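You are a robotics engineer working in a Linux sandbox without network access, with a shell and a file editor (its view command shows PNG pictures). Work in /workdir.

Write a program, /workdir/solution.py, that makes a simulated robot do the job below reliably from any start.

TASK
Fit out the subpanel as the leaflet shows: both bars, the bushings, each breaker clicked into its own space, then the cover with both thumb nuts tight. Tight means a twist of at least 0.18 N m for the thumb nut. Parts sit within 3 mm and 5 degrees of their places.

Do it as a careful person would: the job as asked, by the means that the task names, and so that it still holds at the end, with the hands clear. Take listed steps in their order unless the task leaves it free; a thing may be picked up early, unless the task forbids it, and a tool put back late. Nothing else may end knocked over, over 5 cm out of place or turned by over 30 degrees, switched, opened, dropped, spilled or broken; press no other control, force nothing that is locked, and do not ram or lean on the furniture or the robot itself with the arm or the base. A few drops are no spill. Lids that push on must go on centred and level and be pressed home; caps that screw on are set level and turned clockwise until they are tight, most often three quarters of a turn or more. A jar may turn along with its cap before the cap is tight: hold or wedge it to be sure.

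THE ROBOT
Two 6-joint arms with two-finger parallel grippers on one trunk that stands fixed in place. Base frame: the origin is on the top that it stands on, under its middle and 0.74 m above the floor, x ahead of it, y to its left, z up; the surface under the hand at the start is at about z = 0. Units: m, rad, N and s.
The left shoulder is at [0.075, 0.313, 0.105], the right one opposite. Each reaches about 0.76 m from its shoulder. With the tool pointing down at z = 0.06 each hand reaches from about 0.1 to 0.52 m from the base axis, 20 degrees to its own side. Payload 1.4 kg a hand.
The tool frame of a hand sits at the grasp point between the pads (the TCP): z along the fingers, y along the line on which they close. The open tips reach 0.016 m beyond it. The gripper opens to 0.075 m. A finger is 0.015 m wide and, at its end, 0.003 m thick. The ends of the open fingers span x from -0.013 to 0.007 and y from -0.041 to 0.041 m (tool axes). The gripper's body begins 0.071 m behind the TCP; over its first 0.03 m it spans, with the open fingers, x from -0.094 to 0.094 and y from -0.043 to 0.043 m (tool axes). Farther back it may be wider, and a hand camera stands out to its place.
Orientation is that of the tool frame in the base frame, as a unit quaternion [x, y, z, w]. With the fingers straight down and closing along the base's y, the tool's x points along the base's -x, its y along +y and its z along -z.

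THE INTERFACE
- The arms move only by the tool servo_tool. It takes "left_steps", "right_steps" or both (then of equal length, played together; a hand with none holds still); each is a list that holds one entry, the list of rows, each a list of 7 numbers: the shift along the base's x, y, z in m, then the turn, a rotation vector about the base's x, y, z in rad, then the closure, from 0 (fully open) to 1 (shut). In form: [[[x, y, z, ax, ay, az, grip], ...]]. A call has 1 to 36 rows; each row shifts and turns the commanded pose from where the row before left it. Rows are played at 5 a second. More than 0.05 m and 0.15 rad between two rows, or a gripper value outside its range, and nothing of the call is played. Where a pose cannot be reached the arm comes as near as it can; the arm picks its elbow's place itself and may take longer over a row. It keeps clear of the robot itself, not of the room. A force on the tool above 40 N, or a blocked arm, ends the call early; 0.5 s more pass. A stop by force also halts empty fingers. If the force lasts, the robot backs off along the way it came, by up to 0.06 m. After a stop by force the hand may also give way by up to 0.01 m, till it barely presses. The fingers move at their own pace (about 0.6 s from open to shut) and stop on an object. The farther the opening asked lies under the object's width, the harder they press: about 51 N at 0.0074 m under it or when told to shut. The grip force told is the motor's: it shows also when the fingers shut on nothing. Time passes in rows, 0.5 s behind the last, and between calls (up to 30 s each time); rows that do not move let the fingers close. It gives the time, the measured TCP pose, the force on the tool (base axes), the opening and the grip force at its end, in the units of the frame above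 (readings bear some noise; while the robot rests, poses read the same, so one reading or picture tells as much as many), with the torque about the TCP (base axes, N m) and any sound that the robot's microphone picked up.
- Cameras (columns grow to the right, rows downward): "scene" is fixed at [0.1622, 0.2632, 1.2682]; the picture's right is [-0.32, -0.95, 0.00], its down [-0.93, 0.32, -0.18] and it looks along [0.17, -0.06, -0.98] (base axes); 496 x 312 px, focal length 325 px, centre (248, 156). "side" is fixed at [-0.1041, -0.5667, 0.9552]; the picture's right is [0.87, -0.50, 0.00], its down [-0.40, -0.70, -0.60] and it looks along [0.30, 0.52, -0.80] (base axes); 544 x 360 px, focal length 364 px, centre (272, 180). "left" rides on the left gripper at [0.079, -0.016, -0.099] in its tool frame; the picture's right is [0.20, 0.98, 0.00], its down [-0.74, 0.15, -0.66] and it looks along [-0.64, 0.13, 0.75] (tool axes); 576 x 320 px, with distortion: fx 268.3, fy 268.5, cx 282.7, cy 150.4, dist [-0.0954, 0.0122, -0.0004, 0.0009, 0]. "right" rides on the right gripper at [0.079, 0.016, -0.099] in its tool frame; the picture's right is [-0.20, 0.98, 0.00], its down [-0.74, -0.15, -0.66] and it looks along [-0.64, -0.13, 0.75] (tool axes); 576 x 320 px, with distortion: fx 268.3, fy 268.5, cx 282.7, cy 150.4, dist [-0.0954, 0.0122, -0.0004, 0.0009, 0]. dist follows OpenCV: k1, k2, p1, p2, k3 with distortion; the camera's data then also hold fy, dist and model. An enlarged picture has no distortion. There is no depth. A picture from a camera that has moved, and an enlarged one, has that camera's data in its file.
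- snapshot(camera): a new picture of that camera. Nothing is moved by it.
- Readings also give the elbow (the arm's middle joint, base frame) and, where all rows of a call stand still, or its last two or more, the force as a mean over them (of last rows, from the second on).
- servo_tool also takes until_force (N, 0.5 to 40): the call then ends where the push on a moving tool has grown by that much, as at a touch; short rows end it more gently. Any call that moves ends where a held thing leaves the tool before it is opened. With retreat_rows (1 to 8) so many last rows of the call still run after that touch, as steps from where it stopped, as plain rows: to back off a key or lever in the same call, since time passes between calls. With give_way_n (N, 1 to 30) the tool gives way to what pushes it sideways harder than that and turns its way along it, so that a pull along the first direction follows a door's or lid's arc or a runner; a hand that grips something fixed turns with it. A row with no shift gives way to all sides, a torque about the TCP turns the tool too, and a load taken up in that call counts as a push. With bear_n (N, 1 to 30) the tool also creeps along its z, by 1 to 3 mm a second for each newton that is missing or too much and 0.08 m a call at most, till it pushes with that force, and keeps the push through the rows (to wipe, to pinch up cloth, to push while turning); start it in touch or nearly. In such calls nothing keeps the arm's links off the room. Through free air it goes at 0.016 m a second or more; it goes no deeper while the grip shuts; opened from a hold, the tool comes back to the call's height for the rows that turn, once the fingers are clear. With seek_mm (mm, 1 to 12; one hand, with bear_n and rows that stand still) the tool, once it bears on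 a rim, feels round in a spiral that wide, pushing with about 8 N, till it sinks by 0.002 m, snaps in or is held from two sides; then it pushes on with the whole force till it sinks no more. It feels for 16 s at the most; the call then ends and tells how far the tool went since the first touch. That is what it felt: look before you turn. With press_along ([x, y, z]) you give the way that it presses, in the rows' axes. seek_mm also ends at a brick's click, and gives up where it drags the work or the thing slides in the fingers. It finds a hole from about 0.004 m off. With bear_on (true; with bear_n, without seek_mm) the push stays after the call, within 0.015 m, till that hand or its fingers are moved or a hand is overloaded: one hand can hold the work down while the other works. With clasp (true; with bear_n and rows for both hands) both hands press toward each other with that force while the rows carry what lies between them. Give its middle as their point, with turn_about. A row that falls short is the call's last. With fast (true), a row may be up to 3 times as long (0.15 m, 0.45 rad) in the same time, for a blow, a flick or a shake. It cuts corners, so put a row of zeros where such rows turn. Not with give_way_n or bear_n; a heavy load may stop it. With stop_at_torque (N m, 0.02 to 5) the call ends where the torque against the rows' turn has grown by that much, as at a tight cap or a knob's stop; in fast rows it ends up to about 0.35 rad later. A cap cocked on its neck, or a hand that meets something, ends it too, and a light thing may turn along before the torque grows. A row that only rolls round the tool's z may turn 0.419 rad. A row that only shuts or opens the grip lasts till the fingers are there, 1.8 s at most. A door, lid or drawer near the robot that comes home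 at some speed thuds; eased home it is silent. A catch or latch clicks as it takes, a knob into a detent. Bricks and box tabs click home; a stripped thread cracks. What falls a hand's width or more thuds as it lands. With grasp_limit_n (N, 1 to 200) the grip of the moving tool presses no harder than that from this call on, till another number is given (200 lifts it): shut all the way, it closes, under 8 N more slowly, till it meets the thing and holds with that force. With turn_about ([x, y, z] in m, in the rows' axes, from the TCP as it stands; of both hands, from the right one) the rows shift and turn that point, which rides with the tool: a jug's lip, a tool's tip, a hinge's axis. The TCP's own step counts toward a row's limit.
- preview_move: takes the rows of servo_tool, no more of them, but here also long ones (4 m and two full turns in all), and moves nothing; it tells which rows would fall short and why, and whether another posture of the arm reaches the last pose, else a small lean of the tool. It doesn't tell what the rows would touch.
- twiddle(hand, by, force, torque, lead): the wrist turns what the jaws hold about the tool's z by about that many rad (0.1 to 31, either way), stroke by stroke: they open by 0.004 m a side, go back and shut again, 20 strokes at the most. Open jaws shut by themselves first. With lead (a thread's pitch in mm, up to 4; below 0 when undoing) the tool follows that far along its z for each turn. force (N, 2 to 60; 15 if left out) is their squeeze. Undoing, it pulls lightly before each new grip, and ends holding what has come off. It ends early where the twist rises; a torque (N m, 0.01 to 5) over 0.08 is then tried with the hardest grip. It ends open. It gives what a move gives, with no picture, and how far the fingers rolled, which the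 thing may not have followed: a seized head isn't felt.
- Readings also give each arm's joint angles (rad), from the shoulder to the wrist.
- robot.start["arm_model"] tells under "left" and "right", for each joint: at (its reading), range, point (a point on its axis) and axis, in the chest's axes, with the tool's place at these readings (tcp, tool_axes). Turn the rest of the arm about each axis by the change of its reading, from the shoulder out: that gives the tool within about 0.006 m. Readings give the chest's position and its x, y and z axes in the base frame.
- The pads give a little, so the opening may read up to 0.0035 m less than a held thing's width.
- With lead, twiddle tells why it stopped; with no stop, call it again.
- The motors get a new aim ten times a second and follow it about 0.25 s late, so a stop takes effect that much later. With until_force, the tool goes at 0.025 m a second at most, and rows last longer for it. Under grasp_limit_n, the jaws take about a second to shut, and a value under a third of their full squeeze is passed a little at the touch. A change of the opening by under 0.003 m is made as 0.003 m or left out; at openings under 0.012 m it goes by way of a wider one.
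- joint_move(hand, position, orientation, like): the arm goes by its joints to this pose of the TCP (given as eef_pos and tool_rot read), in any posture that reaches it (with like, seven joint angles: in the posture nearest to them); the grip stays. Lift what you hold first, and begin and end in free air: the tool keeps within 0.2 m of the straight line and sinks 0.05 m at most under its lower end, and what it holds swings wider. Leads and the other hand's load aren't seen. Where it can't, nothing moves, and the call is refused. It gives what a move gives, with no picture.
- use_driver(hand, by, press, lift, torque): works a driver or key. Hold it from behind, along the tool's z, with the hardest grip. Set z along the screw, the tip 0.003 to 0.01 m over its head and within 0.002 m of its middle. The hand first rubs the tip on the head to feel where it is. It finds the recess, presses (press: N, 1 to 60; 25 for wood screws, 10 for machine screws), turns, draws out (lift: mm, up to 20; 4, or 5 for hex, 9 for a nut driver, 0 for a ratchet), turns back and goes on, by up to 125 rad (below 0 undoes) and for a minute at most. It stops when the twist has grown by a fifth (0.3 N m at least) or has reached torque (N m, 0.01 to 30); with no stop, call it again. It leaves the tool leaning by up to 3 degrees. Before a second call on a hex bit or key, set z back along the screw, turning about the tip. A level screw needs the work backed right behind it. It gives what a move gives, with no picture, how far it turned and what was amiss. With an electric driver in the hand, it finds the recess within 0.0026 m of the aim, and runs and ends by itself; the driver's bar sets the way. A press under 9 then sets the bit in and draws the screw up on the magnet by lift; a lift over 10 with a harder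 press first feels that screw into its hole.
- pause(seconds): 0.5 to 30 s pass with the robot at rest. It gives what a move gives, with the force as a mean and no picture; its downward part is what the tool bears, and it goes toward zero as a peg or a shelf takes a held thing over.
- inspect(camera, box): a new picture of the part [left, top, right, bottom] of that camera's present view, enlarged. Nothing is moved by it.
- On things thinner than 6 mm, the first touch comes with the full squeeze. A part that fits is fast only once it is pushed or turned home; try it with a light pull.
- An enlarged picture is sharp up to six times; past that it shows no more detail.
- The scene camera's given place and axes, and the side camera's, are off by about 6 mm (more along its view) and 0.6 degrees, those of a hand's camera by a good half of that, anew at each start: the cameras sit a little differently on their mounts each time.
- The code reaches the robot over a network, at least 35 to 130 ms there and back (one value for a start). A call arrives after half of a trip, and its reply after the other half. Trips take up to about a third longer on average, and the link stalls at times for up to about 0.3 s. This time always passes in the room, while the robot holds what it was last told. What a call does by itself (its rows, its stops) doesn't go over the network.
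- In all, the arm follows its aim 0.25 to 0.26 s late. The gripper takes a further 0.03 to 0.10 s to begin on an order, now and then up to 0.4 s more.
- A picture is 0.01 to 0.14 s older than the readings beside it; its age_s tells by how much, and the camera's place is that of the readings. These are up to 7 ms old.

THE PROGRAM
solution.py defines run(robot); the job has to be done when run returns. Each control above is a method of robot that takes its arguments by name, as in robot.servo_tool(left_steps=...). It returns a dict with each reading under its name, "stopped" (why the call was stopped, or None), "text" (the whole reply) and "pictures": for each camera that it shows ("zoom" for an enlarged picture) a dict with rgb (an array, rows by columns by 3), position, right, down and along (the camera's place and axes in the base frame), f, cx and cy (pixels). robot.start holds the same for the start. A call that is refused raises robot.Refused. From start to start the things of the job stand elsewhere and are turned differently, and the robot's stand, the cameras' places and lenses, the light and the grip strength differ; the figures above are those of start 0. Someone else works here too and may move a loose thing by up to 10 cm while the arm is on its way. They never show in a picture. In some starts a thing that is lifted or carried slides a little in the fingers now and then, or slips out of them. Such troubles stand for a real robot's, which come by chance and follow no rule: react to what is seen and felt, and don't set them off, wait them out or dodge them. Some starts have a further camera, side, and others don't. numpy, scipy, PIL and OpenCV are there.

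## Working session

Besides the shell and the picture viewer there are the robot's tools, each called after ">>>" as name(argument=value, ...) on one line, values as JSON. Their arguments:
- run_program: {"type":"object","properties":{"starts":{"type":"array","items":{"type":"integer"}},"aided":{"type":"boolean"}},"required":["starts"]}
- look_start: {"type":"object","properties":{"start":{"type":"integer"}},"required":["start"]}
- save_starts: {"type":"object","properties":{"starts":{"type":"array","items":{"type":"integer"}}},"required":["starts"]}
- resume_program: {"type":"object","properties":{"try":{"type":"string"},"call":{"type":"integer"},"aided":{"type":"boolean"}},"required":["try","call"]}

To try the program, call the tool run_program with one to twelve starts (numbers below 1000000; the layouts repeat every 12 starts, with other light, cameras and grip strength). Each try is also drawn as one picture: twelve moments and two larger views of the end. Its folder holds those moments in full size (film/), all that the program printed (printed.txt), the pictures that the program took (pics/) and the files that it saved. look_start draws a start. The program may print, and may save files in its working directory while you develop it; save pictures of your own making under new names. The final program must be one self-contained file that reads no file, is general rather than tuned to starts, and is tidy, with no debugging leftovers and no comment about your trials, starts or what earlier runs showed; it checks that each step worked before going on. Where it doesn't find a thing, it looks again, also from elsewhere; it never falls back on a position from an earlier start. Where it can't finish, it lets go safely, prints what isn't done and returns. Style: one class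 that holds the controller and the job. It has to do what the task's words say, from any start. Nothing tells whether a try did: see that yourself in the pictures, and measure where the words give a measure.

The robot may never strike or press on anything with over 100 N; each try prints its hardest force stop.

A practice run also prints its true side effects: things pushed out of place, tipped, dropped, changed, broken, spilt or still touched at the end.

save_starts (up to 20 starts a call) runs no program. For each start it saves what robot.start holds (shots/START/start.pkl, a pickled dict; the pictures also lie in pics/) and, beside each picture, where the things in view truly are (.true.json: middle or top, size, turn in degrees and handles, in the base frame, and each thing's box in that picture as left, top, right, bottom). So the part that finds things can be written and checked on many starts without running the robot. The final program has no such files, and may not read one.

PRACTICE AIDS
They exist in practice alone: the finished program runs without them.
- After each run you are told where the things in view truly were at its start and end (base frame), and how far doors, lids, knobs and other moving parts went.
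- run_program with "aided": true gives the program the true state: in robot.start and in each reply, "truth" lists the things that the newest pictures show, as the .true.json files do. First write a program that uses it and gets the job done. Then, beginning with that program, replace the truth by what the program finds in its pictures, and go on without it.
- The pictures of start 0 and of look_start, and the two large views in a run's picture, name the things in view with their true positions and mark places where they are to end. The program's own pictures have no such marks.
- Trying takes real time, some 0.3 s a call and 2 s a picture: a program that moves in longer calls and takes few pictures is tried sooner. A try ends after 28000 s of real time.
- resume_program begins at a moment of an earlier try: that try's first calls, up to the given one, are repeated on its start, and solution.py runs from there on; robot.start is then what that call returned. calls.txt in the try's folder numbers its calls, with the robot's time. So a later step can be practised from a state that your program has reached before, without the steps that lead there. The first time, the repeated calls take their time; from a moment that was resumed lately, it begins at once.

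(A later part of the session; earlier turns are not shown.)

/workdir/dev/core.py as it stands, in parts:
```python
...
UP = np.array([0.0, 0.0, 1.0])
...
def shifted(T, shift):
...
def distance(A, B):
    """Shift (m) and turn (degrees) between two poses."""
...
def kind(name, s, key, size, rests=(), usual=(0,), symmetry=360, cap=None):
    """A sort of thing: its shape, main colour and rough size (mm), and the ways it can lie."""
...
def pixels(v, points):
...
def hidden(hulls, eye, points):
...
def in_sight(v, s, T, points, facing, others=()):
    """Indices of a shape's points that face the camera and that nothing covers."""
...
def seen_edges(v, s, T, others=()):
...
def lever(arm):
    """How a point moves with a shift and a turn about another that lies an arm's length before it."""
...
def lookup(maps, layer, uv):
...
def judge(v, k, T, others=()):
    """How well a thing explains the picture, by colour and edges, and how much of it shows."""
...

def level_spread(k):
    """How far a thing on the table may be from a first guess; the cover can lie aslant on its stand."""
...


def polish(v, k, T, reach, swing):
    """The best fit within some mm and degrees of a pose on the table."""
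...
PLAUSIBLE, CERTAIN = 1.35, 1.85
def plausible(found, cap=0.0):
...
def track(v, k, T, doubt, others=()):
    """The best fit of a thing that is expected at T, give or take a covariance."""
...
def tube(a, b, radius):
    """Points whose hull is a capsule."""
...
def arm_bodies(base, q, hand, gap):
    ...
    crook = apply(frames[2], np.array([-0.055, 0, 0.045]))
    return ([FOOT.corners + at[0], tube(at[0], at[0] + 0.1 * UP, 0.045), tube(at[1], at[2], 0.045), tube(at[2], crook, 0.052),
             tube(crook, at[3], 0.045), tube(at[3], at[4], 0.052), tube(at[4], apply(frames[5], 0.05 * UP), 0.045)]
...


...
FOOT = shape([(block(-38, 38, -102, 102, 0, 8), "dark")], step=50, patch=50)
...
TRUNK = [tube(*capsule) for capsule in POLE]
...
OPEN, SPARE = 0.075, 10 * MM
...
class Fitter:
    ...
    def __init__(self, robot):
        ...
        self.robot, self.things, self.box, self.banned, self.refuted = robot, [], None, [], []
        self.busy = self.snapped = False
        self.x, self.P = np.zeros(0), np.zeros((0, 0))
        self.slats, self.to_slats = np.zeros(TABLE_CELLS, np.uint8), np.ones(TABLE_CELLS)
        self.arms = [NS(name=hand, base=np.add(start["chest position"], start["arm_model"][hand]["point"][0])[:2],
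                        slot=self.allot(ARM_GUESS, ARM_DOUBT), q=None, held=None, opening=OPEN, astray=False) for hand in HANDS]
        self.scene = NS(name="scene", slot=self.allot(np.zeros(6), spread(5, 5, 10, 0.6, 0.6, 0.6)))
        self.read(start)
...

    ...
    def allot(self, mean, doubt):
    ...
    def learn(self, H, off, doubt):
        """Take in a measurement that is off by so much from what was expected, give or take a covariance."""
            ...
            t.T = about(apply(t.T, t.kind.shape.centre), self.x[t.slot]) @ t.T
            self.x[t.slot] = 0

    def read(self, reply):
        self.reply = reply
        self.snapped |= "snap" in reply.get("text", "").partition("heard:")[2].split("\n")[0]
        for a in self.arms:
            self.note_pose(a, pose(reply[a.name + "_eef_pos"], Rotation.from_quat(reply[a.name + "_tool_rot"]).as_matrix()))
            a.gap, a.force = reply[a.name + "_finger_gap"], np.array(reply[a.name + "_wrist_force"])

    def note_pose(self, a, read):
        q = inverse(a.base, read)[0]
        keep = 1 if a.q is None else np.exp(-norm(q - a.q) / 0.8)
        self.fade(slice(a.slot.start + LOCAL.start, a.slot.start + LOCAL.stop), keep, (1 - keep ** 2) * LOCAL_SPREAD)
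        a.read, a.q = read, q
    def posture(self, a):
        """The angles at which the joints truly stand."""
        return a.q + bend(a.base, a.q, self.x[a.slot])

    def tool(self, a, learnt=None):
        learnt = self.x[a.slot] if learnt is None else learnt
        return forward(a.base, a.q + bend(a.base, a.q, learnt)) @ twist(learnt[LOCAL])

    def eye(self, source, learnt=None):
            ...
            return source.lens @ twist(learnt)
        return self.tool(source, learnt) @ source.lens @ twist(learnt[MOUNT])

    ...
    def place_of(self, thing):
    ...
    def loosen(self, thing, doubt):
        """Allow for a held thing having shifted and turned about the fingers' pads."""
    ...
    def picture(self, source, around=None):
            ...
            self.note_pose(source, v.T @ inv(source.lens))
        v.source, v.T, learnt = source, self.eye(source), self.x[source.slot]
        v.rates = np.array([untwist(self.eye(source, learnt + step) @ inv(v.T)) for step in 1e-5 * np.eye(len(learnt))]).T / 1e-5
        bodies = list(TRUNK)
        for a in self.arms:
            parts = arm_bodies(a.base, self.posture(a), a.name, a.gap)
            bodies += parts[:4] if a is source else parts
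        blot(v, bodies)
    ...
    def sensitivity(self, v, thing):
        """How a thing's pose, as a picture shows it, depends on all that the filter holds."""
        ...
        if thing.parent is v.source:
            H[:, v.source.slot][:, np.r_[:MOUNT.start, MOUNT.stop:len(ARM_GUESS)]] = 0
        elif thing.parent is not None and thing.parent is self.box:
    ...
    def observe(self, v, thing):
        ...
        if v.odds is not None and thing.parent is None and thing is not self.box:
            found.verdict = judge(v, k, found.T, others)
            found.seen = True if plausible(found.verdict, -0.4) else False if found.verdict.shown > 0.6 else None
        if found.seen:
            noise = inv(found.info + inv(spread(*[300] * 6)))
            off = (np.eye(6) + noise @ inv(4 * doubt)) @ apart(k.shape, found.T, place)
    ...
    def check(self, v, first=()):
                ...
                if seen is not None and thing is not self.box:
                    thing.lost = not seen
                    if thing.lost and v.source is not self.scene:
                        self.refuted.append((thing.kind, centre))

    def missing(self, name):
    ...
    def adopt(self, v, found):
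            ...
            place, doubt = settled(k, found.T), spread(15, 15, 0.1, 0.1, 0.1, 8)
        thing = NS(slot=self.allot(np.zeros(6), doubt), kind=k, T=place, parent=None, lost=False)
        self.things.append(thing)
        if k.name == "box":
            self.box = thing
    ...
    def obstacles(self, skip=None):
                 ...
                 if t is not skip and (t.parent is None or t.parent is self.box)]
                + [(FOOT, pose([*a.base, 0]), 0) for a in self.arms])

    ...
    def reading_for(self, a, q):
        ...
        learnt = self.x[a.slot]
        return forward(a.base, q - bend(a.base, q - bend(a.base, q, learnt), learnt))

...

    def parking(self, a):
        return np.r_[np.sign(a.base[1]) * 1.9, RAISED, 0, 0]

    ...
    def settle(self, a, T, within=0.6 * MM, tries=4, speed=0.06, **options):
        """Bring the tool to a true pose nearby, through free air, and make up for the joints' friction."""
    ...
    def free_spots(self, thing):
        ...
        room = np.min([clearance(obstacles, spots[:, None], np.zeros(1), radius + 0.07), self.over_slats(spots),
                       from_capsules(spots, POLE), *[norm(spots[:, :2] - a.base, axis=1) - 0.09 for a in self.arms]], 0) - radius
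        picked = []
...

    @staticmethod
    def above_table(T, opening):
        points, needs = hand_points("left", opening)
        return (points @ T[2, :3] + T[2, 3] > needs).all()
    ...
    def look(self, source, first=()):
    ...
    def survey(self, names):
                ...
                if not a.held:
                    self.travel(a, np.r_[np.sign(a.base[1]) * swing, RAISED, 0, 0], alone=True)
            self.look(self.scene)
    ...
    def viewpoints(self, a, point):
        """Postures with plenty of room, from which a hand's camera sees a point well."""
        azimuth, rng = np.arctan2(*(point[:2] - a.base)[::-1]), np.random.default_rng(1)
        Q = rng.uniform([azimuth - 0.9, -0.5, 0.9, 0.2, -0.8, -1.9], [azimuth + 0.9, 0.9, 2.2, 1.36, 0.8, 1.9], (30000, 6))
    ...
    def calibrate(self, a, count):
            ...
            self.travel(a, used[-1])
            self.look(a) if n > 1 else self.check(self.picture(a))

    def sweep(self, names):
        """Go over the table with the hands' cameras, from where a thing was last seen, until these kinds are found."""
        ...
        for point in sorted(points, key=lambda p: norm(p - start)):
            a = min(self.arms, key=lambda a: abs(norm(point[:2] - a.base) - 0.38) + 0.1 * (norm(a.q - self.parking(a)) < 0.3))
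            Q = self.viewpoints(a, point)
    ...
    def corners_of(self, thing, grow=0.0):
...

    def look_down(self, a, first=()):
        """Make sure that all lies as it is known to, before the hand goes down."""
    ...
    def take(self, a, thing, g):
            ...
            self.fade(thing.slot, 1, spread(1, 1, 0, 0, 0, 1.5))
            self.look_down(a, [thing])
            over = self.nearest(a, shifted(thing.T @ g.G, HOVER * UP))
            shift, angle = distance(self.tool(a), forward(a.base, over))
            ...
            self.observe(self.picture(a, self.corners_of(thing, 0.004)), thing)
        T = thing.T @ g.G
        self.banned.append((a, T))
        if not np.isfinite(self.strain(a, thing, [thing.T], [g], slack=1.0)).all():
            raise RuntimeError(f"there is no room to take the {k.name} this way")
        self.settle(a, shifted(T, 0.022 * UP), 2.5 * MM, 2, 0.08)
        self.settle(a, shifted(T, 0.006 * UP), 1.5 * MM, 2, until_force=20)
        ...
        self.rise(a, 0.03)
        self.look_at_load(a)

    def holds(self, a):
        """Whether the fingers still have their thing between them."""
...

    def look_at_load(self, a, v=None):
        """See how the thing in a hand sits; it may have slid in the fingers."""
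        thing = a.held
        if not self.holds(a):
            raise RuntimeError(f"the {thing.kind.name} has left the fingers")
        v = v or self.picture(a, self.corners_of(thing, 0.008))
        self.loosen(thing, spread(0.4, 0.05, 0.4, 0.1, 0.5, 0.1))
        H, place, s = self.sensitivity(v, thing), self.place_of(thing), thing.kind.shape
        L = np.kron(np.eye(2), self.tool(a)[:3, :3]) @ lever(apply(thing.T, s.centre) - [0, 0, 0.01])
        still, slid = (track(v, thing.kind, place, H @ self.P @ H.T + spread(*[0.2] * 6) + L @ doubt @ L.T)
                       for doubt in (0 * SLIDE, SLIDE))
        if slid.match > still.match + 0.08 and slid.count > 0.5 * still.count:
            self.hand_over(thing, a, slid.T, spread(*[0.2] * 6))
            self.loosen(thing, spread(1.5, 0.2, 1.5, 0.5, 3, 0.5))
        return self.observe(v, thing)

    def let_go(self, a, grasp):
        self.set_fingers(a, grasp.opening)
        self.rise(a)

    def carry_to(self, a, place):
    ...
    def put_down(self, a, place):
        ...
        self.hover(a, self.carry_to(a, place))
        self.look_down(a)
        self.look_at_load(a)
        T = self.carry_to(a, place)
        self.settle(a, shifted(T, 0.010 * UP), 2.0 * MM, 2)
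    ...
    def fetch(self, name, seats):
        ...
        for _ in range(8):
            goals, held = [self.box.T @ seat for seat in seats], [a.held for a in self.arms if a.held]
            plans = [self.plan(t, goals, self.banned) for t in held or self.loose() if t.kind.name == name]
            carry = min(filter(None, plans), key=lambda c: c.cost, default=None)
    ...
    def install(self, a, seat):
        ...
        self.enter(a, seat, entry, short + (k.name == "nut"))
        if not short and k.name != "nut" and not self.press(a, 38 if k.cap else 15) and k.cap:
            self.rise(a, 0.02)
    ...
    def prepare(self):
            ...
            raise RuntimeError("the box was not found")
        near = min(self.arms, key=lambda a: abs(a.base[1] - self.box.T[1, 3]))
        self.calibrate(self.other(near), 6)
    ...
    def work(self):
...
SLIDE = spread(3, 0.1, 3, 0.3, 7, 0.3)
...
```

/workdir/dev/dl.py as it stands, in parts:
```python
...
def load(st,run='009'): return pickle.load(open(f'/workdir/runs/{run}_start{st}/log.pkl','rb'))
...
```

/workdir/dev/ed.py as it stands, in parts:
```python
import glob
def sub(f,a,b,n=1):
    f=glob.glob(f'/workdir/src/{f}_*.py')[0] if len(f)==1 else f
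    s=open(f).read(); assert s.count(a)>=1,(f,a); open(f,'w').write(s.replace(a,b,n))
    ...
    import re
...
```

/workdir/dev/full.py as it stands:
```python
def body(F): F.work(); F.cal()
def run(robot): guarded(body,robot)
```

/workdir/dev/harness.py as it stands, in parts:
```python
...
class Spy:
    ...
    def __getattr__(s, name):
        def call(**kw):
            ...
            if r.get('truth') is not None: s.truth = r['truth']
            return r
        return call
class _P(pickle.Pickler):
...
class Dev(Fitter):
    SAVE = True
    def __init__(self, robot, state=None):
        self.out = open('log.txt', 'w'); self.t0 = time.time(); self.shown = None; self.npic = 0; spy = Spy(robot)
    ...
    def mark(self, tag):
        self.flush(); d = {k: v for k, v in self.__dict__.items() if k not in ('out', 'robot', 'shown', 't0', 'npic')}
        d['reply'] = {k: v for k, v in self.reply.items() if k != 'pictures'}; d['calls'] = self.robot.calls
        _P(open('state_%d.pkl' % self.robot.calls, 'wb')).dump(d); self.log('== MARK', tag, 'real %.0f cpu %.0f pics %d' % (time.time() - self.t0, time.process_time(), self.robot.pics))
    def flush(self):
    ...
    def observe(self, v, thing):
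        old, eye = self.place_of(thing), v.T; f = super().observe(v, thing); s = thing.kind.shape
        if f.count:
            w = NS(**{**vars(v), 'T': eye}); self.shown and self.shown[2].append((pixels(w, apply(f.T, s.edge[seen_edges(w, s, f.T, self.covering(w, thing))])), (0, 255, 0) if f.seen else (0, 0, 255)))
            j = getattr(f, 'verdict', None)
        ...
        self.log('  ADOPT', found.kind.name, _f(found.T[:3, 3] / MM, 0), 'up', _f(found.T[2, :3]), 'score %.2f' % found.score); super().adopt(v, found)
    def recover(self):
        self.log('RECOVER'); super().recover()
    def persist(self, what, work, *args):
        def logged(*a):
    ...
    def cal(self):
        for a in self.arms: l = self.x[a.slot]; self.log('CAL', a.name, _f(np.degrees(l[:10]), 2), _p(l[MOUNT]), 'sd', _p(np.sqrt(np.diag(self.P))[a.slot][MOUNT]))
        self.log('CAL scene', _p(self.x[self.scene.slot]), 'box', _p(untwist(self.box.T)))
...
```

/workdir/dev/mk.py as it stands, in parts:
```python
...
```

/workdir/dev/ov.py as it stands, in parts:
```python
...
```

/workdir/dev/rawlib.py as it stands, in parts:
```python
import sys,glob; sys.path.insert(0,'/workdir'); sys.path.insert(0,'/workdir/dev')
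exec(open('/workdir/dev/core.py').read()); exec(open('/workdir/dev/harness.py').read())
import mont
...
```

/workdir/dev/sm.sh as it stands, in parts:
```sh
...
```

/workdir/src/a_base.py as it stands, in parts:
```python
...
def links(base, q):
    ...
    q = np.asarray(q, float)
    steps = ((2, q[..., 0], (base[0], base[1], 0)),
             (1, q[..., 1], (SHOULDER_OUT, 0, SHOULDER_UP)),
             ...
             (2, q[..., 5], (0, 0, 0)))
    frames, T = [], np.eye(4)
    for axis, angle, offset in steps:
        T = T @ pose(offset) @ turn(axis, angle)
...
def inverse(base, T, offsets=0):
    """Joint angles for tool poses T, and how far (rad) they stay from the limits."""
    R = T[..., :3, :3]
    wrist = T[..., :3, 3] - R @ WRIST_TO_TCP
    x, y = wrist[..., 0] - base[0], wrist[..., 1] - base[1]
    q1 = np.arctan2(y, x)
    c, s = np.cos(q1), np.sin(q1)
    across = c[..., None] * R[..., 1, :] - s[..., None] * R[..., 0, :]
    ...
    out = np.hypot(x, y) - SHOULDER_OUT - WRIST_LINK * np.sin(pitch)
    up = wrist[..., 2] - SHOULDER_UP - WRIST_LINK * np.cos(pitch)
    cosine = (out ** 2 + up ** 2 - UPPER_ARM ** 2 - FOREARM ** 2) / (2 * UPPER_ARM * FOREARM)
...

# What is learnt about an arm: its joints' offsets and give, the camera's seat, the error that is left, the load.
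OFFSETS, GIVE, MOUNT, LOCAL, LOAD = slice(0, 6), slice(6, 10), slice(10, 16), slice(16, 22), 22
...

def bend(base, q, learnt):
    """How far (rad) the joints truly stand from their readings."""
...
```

```bash
cd /workdir; grep "^ *\(63[0-9]\|64[0-8]\) " runs/027_start12/log.txt | grep -v "obs.* T \|PIC" | cut -c1-170; python3 dev/ov.py 27_12:614,643,647 3 0.6; for c in 174 ; do grep -B12 "left the tool" runs/027_start43/log.txt | grep "mv\|TAKE\|--" | cut -c1-110; done
```

```text
 630   734   mv l 1 [304.9 119.0 76.3] miss [0.2 0.2 -1.9][0.2 0.3 0.2] F [-2 1 2] gap 39.4    stops so far: 2, the hardest at 43 N
 630   734   PRESS False
 631   735   mv l 2 [304.7 119.4 95.0] miss [-0.1 0.5 -1.5][0.2 0.3 -0.0] F [0 0 -3] gap 39.4    stops so far: 2, the hardest at 43 N
 631   735 !! TROUBLE fitting the yellow breaker RuntimeError('the yellow breaker did not click in')
 631   735 RECOVER
 632   736   mv l 3 [305.2 119.5 123.7] miss [0.5 0.0 -1.3][0.0 0.2 -0.1] F [0 0 -2] gap 39.4    stops so far: 2, the hardest at 43 N
 642   740   mv l 5 [303.5 115.2 115.1] miss [-2.3 1.6 3.0][-0.1 0.3 -0.2] F [0 1 -1] gap 39.4    stops so far: 2, the hardest at 43 N
 643   740   obs yebr H True n198 m0.69 s0 [0.0 0.3 0.1][0.4 -0.0 0.1]  true-err [-15 3 -2] tilt 0
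 644   741   mv l 2 [306.7 114.9 93.1] miss [0.9 -1.2 -1.1][0.0 -0.1 0.2] F [-3 1 -1] gap 39.4  {'until_force': 20}  stops so far: 2, the hardest at 43 N
 645   742   mv l 1 [305.5 118.3 89.5] miss [-0.3 -0.4 -1.3][0.3 0.1 0.4] F [0 -2 -0] gap 39.4    stops so far: 2, the hardest at 43 N
 646   743   mv l 1 [305.4 118.6 91.6] miss [-0.3 -0.0 1.0][-0.0 -0.1 0.1] F [-1 0 -1] gap 39.4    stops so far: 2, the hardest at 43 N
 646   743   FIT lined [-0.2 0.0 15.5] [-0.0 -0.1 0.1]
 647   743   SLID [0.1 -8.5 1.0][-32.0 -0.5 0.3]
 647   743   obs yebr H True n238 m0.73 s0 [-0.1 -0.0 -0.0][-0.1 -0.0 0.0]  true-err [-15 -4 -0] tilt 0
 648   746   mv l 9 [307.5 96.5 83.3] miss [2.4 -15.1 -5.6][-8.3 -0.7 -0.2] F [-0 -7 4] gap 39.4    stops so far: 2, the hardest at 43 N
 648   746   TEXT [-0.908 0.597 1.324 1.460 -0.249 0.597] [0.908 0.597 0.000 1.323 1.461 1.820 -0.595] ["left joints allow a turn about the tool's z of: [1.396, -0.175]",
 648   746 !! TROUBLE fitting the yellow breaker RuntimeError('the left hand was held up: None')
 648   746 RECOVER
 294   355   mv r 2 [462.1 -484.9 89.5] miss [-0.4 1.3 1.4][0.6 -0.1 -0.1] F [2 -2 0] gap 49.8    
 295   356   mv r 2 [462.4 -486.2 71.4] miss [-0.0 -0.1 -0.8][-0.3 0.3 0.0] F [-3 2 -1] gap 49.8  {'until_forc
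 296   357   mv r 1 [462.2 -487.1 66.2] miss [-0.2 -0.9 0.0][-0.3 0.2 -0.1] F [0 -0 1] gap 49.8    
 297   358   mv r 1 [462.4 -487.1 65.7] miss [0.2 0.0 -0.5][0.1 0.0 0.0] F [-2 3 -1] gap 39.5    
 298   359   mv r 2 [462.1 -486.6 93.2] miss [0.1 0.4 -1.9][-0.2 0.0 0.1] F [-3 2 -3] gap 39.5    
 300   362   mv r 14 [413.4 -341.1 166.3] miss [108.1 -106.7 52.5][0.7 -1.8 -23.1] F [0 -0 -0] gap 0.0   stopp
--
 374   434   mv r 2 [242.1 -646.8 89.8] miss [-1.9 1.3 1.3][0.2 -0.3 0.2] F [1 0 0] gap 50.4    
 375   435   mv r 1 [244.4 -648.1 88.7] miss [0.6 0.1 0.5][-0.2 -0.0 0.0] F [-2 2 -1] gap 50.4    
 376   436   mv r 2 [244.2 -647.6 73.9] miss [0.4 0.5 1.6][-0.1 0.1 -0.3] F [-1 0 2] gap 50.4  {'until_force':
 377   437   mv r 1 [243.6 -648.7 70.5] miss [-0.2 -0.6 -1.7][0.0 0.2 0.0] F [-1 3 -2] gap 50.4  {'until_force
 378   438   mv r 1 [244.0 -649.4 67.0] miss [0.2 -1.2 0.9][-0.1 0.2 0.0] F [1 0 0] gap 50.4    
 379   439   mv r 1 [244.2 -648.7 65.9] miss [0.4 -0.5 -0.3][-0.0 0.2 0.1] F [0 -1 4] gap 50.4    
 380   440   mv r 1 [244.4 -648.7 66.0] miss [0.2 0.0 0.1][0.0 -0.1 0.0] F [-0 -1 2] gap 39.5    
 381   441   mv r 2 [245.2 -648.2 91.9] miss [1.0 0.2 -3.9][0.2 0.0 0.0] F [-1 -1 -3] gap 39.5    
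 383   444   mv r 17 [339.6 -361.1 166.9] miss [34.0 -90.1 54.5][0.6 0.2 -19.6] F [1 1 2] gap 0.0   stopped in
--
 687   949   mv r 2 [3.4 -501.4 39.0] miss [0.1 -0.1 -2.3][0.2 0.0 -0.2] F [-1 -0 1] gap 50.4    
 688   950   mv r 2 [2.9 -501.0 26.1] miss [-0.4 0.4 1.0][-0.1 0.1 -0.2] F [-0 -0 2] gap 50.4  {'until_force':
 689   951   mv r 1 [2.7 -500.9 20.0] miss [-0.7 0.5 0.9][0.4 -0.2 -0.0] F [1 5 11] gap 50.1    
 690   952   mv r 1 [3.8 -500.5 18.4] miss [0.5 0.9 -0.6][0.2 -0.2 0.2] F [1 10 17] gap 50.1    
 691   953   mv r 1 [0.8 -505.4 19.5] miss [-2.8 -4.8 1.5][-1.4 0.9 0.1] F [1 2 6] gap 39.5    
 692   954   mv r 2 [3.7 -500.1 45.4] miss [2.5 4.7 -4.5][1.5 -0.6 -0.3] F [1 -0 -3] gap 39.5    
 693   955   mv r 1 [1.7 -503.0 48.9] miss [0.7 2.0 -0.4][0.4 -0.2 -0.2] F [1 1 -2] gap 39.5    
 695   962   mv r 30 [75.1 -529.6 148.0] miss [-0.7 -1.9 38.6][-0.3 1.6 0.8] F [-0 -0 1] gap 0.0   stopped in 
```

View /workdir/v/a.png

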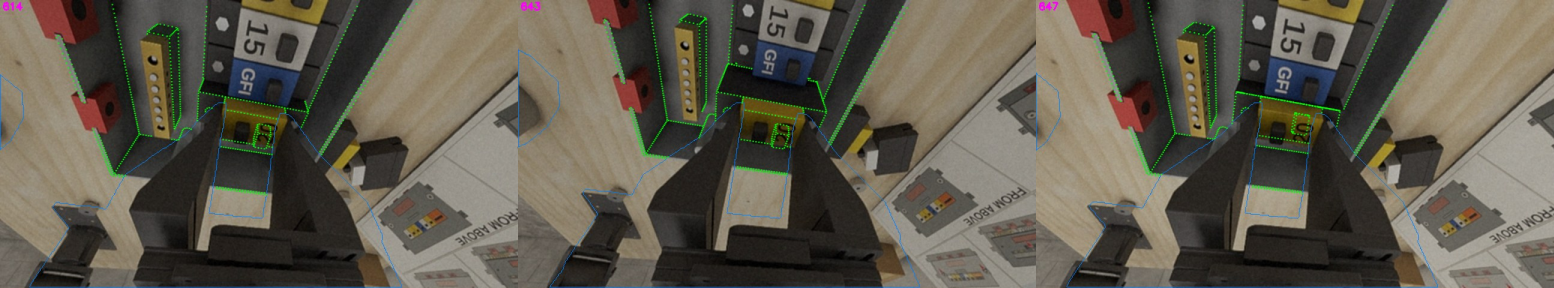

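```bash
cd /workdir/dev; cp -r ../src ../src_027; cat > /tmp/e1.py <<'E'
exec(open('/workdir/dev/ed.py').read())
sub('a','(2, q[..., 0], (base[0], base[1], 0)),','(2, q[..., 0], (0, 0, 0)),')
sub('a','frames, T = [], np.eye(4)\n','frames, T = [], base\n')
sub('a','''    R = T[..., :3, :3]
    wrist = T[..., :3, 3] - R @ WRIST_TO_TCP
    x, y = wrist[..., 0] - base[0], wrist[..., 1] - base[1]
    q1 = np.arctan2(y, x)
''','''    T = inv(base) @ T
    R = T[..., :3, :3]
    x, y, z = np.moveaxis(T[..., :3, 3] - R @ WRIST_TO_TCP, -1, 0)
    q1 = np.arctan2(y, x)
''')
sub('a','up = wrist[..., 2] - SHOULDER_UP','up = z - SHOULDER_UP')
s=open('/workdir/src/a_base.py').read(); i=s.index('# What is learnt about an arm'); j=s.index('def bend(')
s=s[:i]+'''# What is learnt about an arm: its joints' offsets and give, its base's error, the error that is left, the camera's seat, the load.
OFFSETS, GIVE, BASE, LOCAL, MOUNT, LOAD = slice(0, 6), slice(6, 10), slice(10, 16), slice(16, 22), slice(22, 28), 28
LOCAL_SPREAD = spread(0.6, 0.6, 0.6, 0.25, 0.25, 0.25)
ARM_GUESS = np.r_[np.zeros(6), rad([0.06, 0.14, 0.35, 0.5]), 0, 0, 0, 0, rad(-0.9), np.zeros(14)]
ARM_DOUBT = np.diag(np.r_[rad([1.0, 1.0, 1.0, 3.0, 1.6, 1.6, 0.04, 0.07, 0.2, 0.2]) ** 2, np.diag(spread(20, 15, 10, 0.6, 0.7, 0.2)),
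                          np.diag(LOCAL_SPREAD), np.diag(spread(2.5, 2.5, 2.5, 0.3, 0.3, 0.3)), 0])


'''+s[j:]+'''

def true_tool(base, q, learnt):
    """Where the tool truly is when the joints read q."""
    return forward(base @ twist(learnt[BASE]), q + bend(base, q, learnt)) @ twist(learnt[LOCAL])


def rates(function, x):
    """How the values of a function change with each of its arguments."""
    return np.array([function(x + step) - function(x) for step in 1e-5 * np.eye(len(x))]).T / 1e-5
'''
open('/workdir/src/a_base.py','w').write(s)
sub('e','return ([FOOT.corners + at[0], tube(at[0]','return ([tube(at[0]')
sub('f','''        self.arms = [NS(name=hand, base=np.add(start["chest position"], start["arm_model"][hand]["point"][0])[:2],
                        slot=self.allot(ARM_GUESS, ARM_DOUBT), q=None, held=None, opening=OPEN, astray=False) for hand in HANDS]
''','''        self.arms = [NS(name=hand, plate=pose(np.add(start["chest position"], start["arm_model"][hand]["point"][0]) * [1, 1, 0]),
                        slot=self.allot(ARM_GUESS, ARM_DOUBT), q=None, held=None, opening=OPEN, astray=False) for hand in HANDS]
        for a in self.arms:
            self.anchor(a)
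''')
sub('f','''            self.x[t.slot] = 0

''','''            self.x[t.slot] = 0
        for a in self.arms:
            a.base = a.plate @ twist(self.x[a.slot][BASE])

    def anchor(self, a):
        """Take in that the readings are right to some millimetres over the table in front of an arm."""
        for ahead in (0.19, 0.39):
            read, H = a.plate @ pose([ahead, 0, 0.03]) @ DOWN, np.zeros((3, len(self.x)))
            q = inverse(a.plate, read)[0]
            H[:, a.slot] = rates(lambda learnt: true_tool(a.plate, q, learnt)[:3, 3], self.x[a.slot])
            self.learn(H, (read - true_tool(a.plate, q, self.x[a.slot]))[:3, 3], H @ self.P @ H.T + (4 * MM) ** 2 * np.eye(3))

''')
sub('f','q = inverse(a.base, read)[0]','q = inverse(a.plate, read)[0]')
sub('f','return a.q + bend(a.base, a.q, self.x[a.slot])','return a.q + bend(a.plate, a.q, self.x[a.slot])')
sub('f','''    def tool(self, a, learnt=None):
        learnt = self.x[a.slot] if learnt is None else learnt
        return forward(a.base, a.q + bend(a.base, a.q, learnt)) @ twist(learnt[LOCAL])
''','''    def tool(self, a):
        return true_tool(a.plate, a.q, self.x[a.slot])
''')
sub('f','return self.tool(source, learnt) @ source.lens','return true_tool(source.plate, source.q, learnt) @ source.lens')
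sub('f','''        v.source, v.T, learnt = source, self.eye(source), self.x[source.slot]
        v.rates = np.array([untwist(self.eye(source, learnt + step) @ inv(v.T)) for step in 1e-5 * np.eye(len(learnt))]).T / 1e-5
        bodies = list(TRUNK)
''','''        v.source, v.T = source, self.eye(source)
        v.rates = rates(lambda learnt: untwist(self.eye(source, learnt) @ inv(v.T)), self.x[source.slot])
        bodies = TRUNK + [apply(a.plate, FOOT.corners) for a in self.arms]
''')
sub('f','bodies += parts[:4] if a is source else parts','bodies += parts[:3] if a is source else parts')
sub('f','H[:, v.source.slot][:, np.r_[:MOUNT.start, MOUNT.stop:len(ARM_GUESS)]] = 0','H[:, v.source.slot][:, np.r_[:MOUNT.start, LOAD]] = 0')
sub('g','[(FOOT, pose([*a.base, 0]), 0) for a in self.arms]','[(FOOT, a.plate, 0) for a in self.arms]')
sub('g','return forward(a.base, q - bend(a.base, q - bend(a.base, q, learnt), learnt))','return forward(a.plate, q - bend(a.plate, q - bend(a.plate, q, learnt), learnt))')
sub('g','''    def parking(self, a):
        return np.r_[np.sign(a.base[1]) * 1.9, RAISED, 0, 0]''','''    @staticmethod
    def parking(a, swing=1.9):
        return np.r_[np.sign(a.plate[1, 3]) * swing, RAISED, 0, 0]''')
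sub('g','norm(spots[:, :2] - a.base, axis=1)','norm(spots - a.plate[:3, 3], axis=1)')
sub('h','np.r_[np.sign(a.base[1]) * swing, RAISED, 0, 0]','self.parking(a, swing)')
sub('h','np.arctan2(*(point[:2] - a.base)[::-1])','np.arctan2(*(point - a.base[:3, 3])[1::-1])')
sub('h','norm(point[:2] - a.base)','norm(point - a.base[:3, 3])')
sub('h','abs(a.base[1] - self.box.T[1, 3])','abs(a.base[1, 3] - self.box.T[1, 3])')
# toggle side
sub('d','''def level_spread(k):''','''def toggle_vote(v, s, T, others=()):
    """Between 1 and -1: whether a picture shows a breaker's dark toggle where it should be, or on the opposite side."""
    light, levels = np.log(v.rgb.max(2) + 10.0)[None], []
    body, cap, toggle = (np.array([len(solid) and solid[:, 2].max() / MM for solid in s.solids]).round() == top for top in (46, 60, 69))
    for place, opposite in ((T, T @ rz(180)), (T @ rz(180), T)):
        facing = ((apply(inv(place), v.T[:3, 3]) - s.spot) * s.facing).sum(1) > 0
        points = apply(place, s.spot[in_sight(v, s, place, s.spot, facing & (s.spot[:, 2] > 61 * MM), others)])
        eye, beyond = apply(inv(opposite), v.T[:3, 3]), apply(inv(opposite), 2 * points - v.T[:3, 3])
        meets = [hidden([h for h, chosen in zip(s.hulls, part) if chosen], eye, beyond) for part in (body, cap, toggle)]
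        points = points[~meets[2] & (meets[1] | ~meets[0])]
        if len(points) < 3:
            return 0.0
        levels.append(np.median(lookup(light, 0, pixels(v, points))))
    contrast = levels[1] - levels[0]
    return float(np.sign(contrast) * np.clip(abs(contrast) / 0.4 - 0.6, 0, 1) * min(1, v.f / norm(v.T[:3, 3] - T[:3, 3]) / 2500))


def level_spread(k):''')
sub('d','''    body, cap, toggle = (np.array([len(solid) and solid[:, 2].max() / MM for solid in s.solids]).round() == top for top in (46, 60, 69))
''','''    parts = [[hull for hull, solid in zip(s.hulls, s.solids) if round(solid[:, 2].max() / MM) == top] for top in (46, 60, 69)]
''')
sub('d','''        meets = [hidden([h for h, chosen in zip(s.hulls, part) if chosen], eye, beyond) for part in (body, cap, toggle)]
        points = points[~meets[2] & (meets[1] | ~meets[0])]
''','''        body, cap, toggle = (hidden(hulls, eye, beyond) for hulls in parts)
        points = points[~toggle & (cap | ~body)]
''')
E
python3 /tmp/e1.py; grep -n "a\.base\|b\.base" ../src/*.py | grep -v "forward(a.base\|links(\|inverse(a.base" | cut -c1-150; python3 mk.py; cat > t_vote.py <<'E'
exec(open('/workdir/dev/rawlib.py').read())
import sys,collections
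for run in sys.argv[1:]:
    rows=collections.defaultdict(list)
    for p in sorted(glob.glob(f'/workdir/runs/{run}/raw/*.pkl'),key=lambda p:int(p.split('/')[-1][:-4])):
        v=raw(p); th=v.d.things
        for t in th:
            if t[0].cap and t[2]!='box' and apply(inv(v.T),t[1][:3,3])[2]>.03:
                others=[(o[0].shape,o[1]) for o in th if o is not t and o[0].name!='leaflet']
                if len(seen_edges(v,t[0].shape,t[1]))<25: continue
                f=track(v,t[0],t[1],t[3]+spread(*[.3]*6),others)
                if f.match>.35:
                    x=toggle_vote(v,t[0].shape,f.T,others)
                    rows[(v.d.source=='scene',t[2])].append((p.split('/')[-1][:-4],t[0].name[:2],round(x,1)))
    for k,r in rows.items(): print(run,k,len(r),'pos',sum(x[2]>0 for x in r),'zero',sum(x[2]==0 for x in r),'neg',' '.join('%s%s%.1f'%x for x in r if x[2]<0))
E
(python3 t_vote.py 027_start12 > /tmp/a12.txt &  python3 t_vote.py 027_start43 > /tmp/a43.txt; wait); cut -c1-900 /tmp/a12.txt /tmp/a43.txt
```

```text
../src/f_sense.py:63:            a.base = a.plate @ twist(self.x[a.slot][BASE])
../src/f_sense.py:146:            parts = arm_bodies(a.base, self.posture(a), a.name, a.gap)
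../src/h_job.py:27:        azimuth, rng = np.arctan2(*(point - a.base[:3, 3])[1::-1]), np.random.default_rng(1)
../src/h_job.py:50:            a = min(self.arms, key=lambda a: abs(norm(point - a.base[:3, 3]) - 0.38) + 0.1 * (norm(a.q - self.parking(a)) < 0.3))
../src/h_job.py:344:        near = min(self.arms, key=lambda a: abs(a.base[1, 3] - self.box.T[1, 3]))
027_start12 (True, 'table') 91 pos 61 zero 19 neg 20ye-0.3 59ye-0.3 91ye-0.3 129ye-0.3 172ye-0.3 207ye-0.3 245ye-0.3 328ye-0.3 390ye-0.3 468ye-0.3 545ye-0.3
027_start12 (False, 'table') 297 pos 116 zero 173 neg 38ye-0.1 105or-0.2 224or-0.2 236or-0.1 548ye-0.3 549ye-1.0 567ye-0.4 568ye-1.0
027_start12 (False, 'hand') 51 pos 28 zero 13 neg 556ye-0.9 558ye-0.6 559ye-1.0 576ye-1.0 578ye-0.4 582ye-0.5 609ye-0.5 614ye-0.5 643ye-0.5 647ye-0.5
027_start43 (False, 'table') 217 pos 101 zero 110 neg 12bl-0.1 720bl-0.3 721bl-0.3 734bl-0.2 735bl-0.8 772bl-0.5
027_start43 (True, 'table') 106 pos 99 zero 7 neg 
027_start43 (False, 'hand') 30 pos 30 zero 0 neg 
```

```bash
cd /workdir/dev; cat > /tmp/e2.py <<'E'
exec(open('/workdir/dev/ed.py').read())
sub('f','self.busy = self.snapped = False','self.busy = self.snapped = self.news = False')
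sub('f','''            found.verdict = judge(v, k, found.T, others)
            found.seen = True if plausible(found.verdict, -0.4) else False if found.verdict.shown > 0.6 else None
        if found.seen:
''','''            found.verdict = verdict = judge(v, k, found.T, others)
            found.seen = True if plausible(verdict, -0.4) else False if verdict.shown > 0.6 else None
            if found.seen and verdict.score < CERTAIN and verdict.shown > 0.6:
                found.seen = judge(v, k, polish(v, k, found.T, 12, 12).T, others).score < verdict.score + 0.25
        if found.seen and k.cap and thing.parent is not self.box:
            thing.votes = min(thing.votes + toggle_vote(v, k.shape, found.T, others), 1.2)
            if thing.votes < 0:
                thing.T, thing.votes, self.news = thing.T @ rz(180), 1 - thing.votes, True
                return self.observe(v, thing)
        if found.seen:
''')
sub('f','''                    thing.lost = not seen
                    if thing.lost and v.source is not self.scene:
                        self.refuted.append((thing.kind, centre))
''','''                    self.news |= thing.lost == seen
                    thing.lost, close = not seen, v.source is not self.scene
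                    thing.confirmed |= seen and close
                    if close and not thing.confirmed:
                        self.refuted.append((thing.kind, centre))
''')
sub('f','''parent=None, lost=False)
        self.things.append(thing)
''','''parent=None, lost=False, votes=0.0,
                   confirmed=v.source is not self.scene)
        self.things, self.news = self.things + [thing], True
        self.refuted = [(other, point) for other, point in self.refuted if norm(point - place[:3, 3]) > 0.06 or not thing.confirmed]
''')
method('h','look_down','''
    def heed_news(self):
        """Give up a carry whose plan a picture has put out of date."""
        if self.news:
            raise RuntimeError("a thing is not as it was thought to be")
''')
sub('h','''            self.look_down(a, [thing])
''','''            self.look(a, [thing])
            self.heed_news()
''')
sub('h','''        T = thing.T @ g.G
        self.banned.append((a, T))''','''        self.heed_news()
        T = thing.T @ g.G
        self.banned.append((a, T))''')
sub('h','self.settle(a, shifted(T, 0.022 * UP), 2.5 * MM, 2, 0.08)','self.settle(a, shifted(T, 0.022 * UP), 2.5 * MM, 2, until_force=22)')
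sub('h','''        self.look_down(a)
        self.look_at_load(a)
''','''        self.look(a)
        self.look_at_load(a)
''')
method('h','look_at_load','''
    def look_at_load(self, a, v=None):
        """See how the thing in a hand sits; it may have slid in the fingers, which only a close picture can settle."""
        thing, close = a.held, v is None
        if not self.holds(a):
            raise RuntimeError(f"the {thing.kind.name} has left the fingers")
        v = self.picture(a, self.corners_of(thing, 0.008)) if close else v
        self.loosen(thing, spread(0.4, 0.05, 0.4, 0.1, 0.5, 0.1))
        H, place, s = self.sensitivity(v, thing), self.place_of(thing), thing.kind.shape
        L = np.kron(np.eye(2), self.tool(a)[:3, :3]) @ lever(apply(thing.T, s.centre) - [0, 0, 0.01])
        still, slid = (track(v, thing.kind, place, H @ self.P @ H.T + spread(*[0.2] * 6) + L @ doubt @ L.T)
                       for doubt in (0 * SLIDE, SLIDE))
        if slid.match > still.match + 0.1 and slid.count > 0.5 * still.count:
            if not close:
                return self.look_at_load(a)
            self.hand_over(thing, a, slid.T, spread(*[0.2] * 6))
            self.loosen(thing, spread(1.5, 0.2, 1.5, 0.5, 3, 0.5))
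        self.observe(v, thing)
        self.heed_news()
''')
sub('h','''            goals, held = [self.box.T @ seat for seat in seats], [a.held for a in self.arms if a.held]
''','''            goals, held, self.news = [self.box.T @ seat for seat in seats], [a.held for a in self.arms if a.held], False
''')
sub('h','38 if k.cap else 15','33 if k.cap else 15')
E
python3 /tmp/e2.py; python3 - <<'E'
s=open('/workdir/dev/harness.py').read()
s=s.replace("_f(np.degrees(l[:10]), 2), _p(l[MOUNT]), 'sd', _p(np.sqrt(np.diag(self.P))[a.slot][MOUNT]))","_f(np.degrees(l[:10]), 2), _p(l[BASE]), _p(l[MOUNT]))")
s=s.replace("    def recover(self):\n","    def recover(self):\n        if self.reply['time_s'] > self.LIMIT: raise TimeoutError('dev limit')\n").replace("    SAVE = True\n","    SAVE, LIMIT = True, 2400\n")
s=s.replace("'real %.0f cpu %.0f pics %d' % (time.time() - self.t0, time.process_time(), self.robot.pics))","'real %.0f cpu %.0f pics %d rss %d' % (time.time() - self.t0, time.process_time(), self.robot.pics, __import__('resource').getrusage(0).ru_maxrss / 1000))")
s=s.replace("        old, eye = self.place_of(thing), v.T; f = super().observe(v, thing); s = thing.kind.shape\n","        old, eye = self.place_of(thing), v.T; f = super().observe(v, thing); s = thing.kind.shape\n        if distance(old, self.place_of(thing))[1] > 150: self.log('  FLIP', thing.kind.name); return f\n")
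s=s.replace("        return r\n    def take(","        if r and 'left the tool' in r: self.log('DROP', a.held and a.held.kind.name, _f(self.tool(a)[:3, 3] / MM, 0), 'box', _f(self.box.T[:2, 3] / MM, 0), r[:20], 'of', len(poses))\n        return r\n    def take(")
open('/workdir/dev/harness.py','w').write(s)
open('/workdir/dev/full.py','w').write('''def body(F):
    persist = F.persist
    def go_on(what, work, *args):
        if not persist(what, work, *args):
            print('FAILED', what)
            if any(a.held for a in F.arms): persist('withdraw', F.withdraw)
        return True
    F.persist = go_on
    try: F.work()
    finally: del F.persist; F.cal()
def run(robot): guarded(body,robot)
''')
s=open('/workdir/dev/harness.py').read().replace("('out', 'robot', 'shown', 't0', 'npic')","('out', 'robot', 'shown', 't0', 'npic', 'persist')"); open('/workdir/dev/harness.py','w').write(s)
s=open('/workdir/dev/sm.sh').read().replace('TROUBLE\\|','TROUBLE\\|DROP\\|FLIP\\|'); open('/workdir/dev/sm.sh','w').write(s)
E
cat t_plan.py | head -42; python3 mk.py harness full
```

```text
# offline: survey from saved mosaics, then plan and route the whole job kinematically
from dl import *
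class Fake:
    def __init__(s,st):
        s.L=load(st); s.start=pickle.load(open(f'/workdir/shots/{st%12}/start.pkl','rb')); s.tiles=[]
    def inspect(s,camera,box): return {'pictures':{'zoom':s.tiles.pop(0)}}
def surveyed(st):
    import os
    r=Fake(st); F=Fitter(r); F.scene.lens=view(r.L[0]['pic']).T; c=f'/tmp/sv{st}.pkl'
    if os.path.exists(c):
        th,F.x,F.P,F.slats,F.to_slats=pickle.load(open(c,'rb'))
        F.things=[NS(**{**t,'kind':KINDS[t['kind']]}) for t in th]; F.box=F.things[0]; return F
    for tag in('up','park'):
        P=[l for l in r.L if l['tag']==tag]; F.read(P[0]['last']); r.tiles=[l['pic'] for l in P]
        v=F.picture(F.scene); F.check(v); F.search(v)
    print(st,'missing',[n for n in STOCK if F.missing(n)],'lost',[t.kind.name for t in F.things if t.lost])
    F.things=[t for t in F.things if not t.lost]
    pickle.dump(([{**vars(t),'kind':t.kind.name} for t in F.things],F.x,F.P,F.slats,F.to_slats),open(c,'wb')); return F
def put(F,a,q): F.note_pose(a,F.reading_for(a,q))
if __name__=='__main__':
  for st in map(int,sys.argv[1:]) if sys.argv[1:] else STARTS:
    t0=time.time(); F=surveyed(st); t1=time.time(); out=[]; tp=0
    for a in F.arms: put(F,a,F.parking(a))
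    def go(a,T,gap):
        b=F.other(a); put(F,b,F.parking(b)); a.gap=gap; q=F.nearest(a,shifted(T,HOVER*UP))
        try: F.route(a,q,gap)
        except RuntimeError as e: out.append('NOWAY')
        put(F,a,q)
    for name,seats in steps():
        goals=[F.box.T@s for s in seats]; opts=[t for t in F.loose() if t.kind.name==name]
        if not opts: out.append(name+' none'); continue
        s=''.join(w[0] for w in name.split())+':'
        for _ in range(5):
            t=time.time(); cs=[c for c in(F.plan(th,goals) for th in opts) if c]; tp+=time.time()-t
            if not cs: s+='NOPLAN'; F.hand_over(opts[0],F.box,goals[0],spread(*[1]*6)); break
            c=min(cs,key=lambda c:c.cost); th=c.thing; opts=[th]; a=c.arm; g=c.grasp; lean=lambda T:'%.0f'%np.degrees(np.arccos(np.clip(-T[2,2],-1,1)))
            s+='%s%d%s(%s>%s)'%(a.name[0],g.axis,'*%.1f'%g.cost if g.odd else '',lean(th.T@g.G),lean(c.place@g.G))
            go(a,th.T@g.G,g.opening); F.hand_over(th,a,F.tool(a)@inv(g.G),spread(*[1]*6)); th.grasp=g
            go(a,shifted(c.place,(F.held_short(th.kind,g) if c.final else 0)*UP)@g.G,g.width); F.hand_over(th,F.box if c.final else None,c.place,spread(*[1]*6)); a.gap=g.opening
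            if c.final: break
        out.append(s)
    print(st,'plan %.0f all %.0f'%(tp,time.time()-t1),' '.join(o for o in out if '*' in o or 'NO' in o),flush=True)
```

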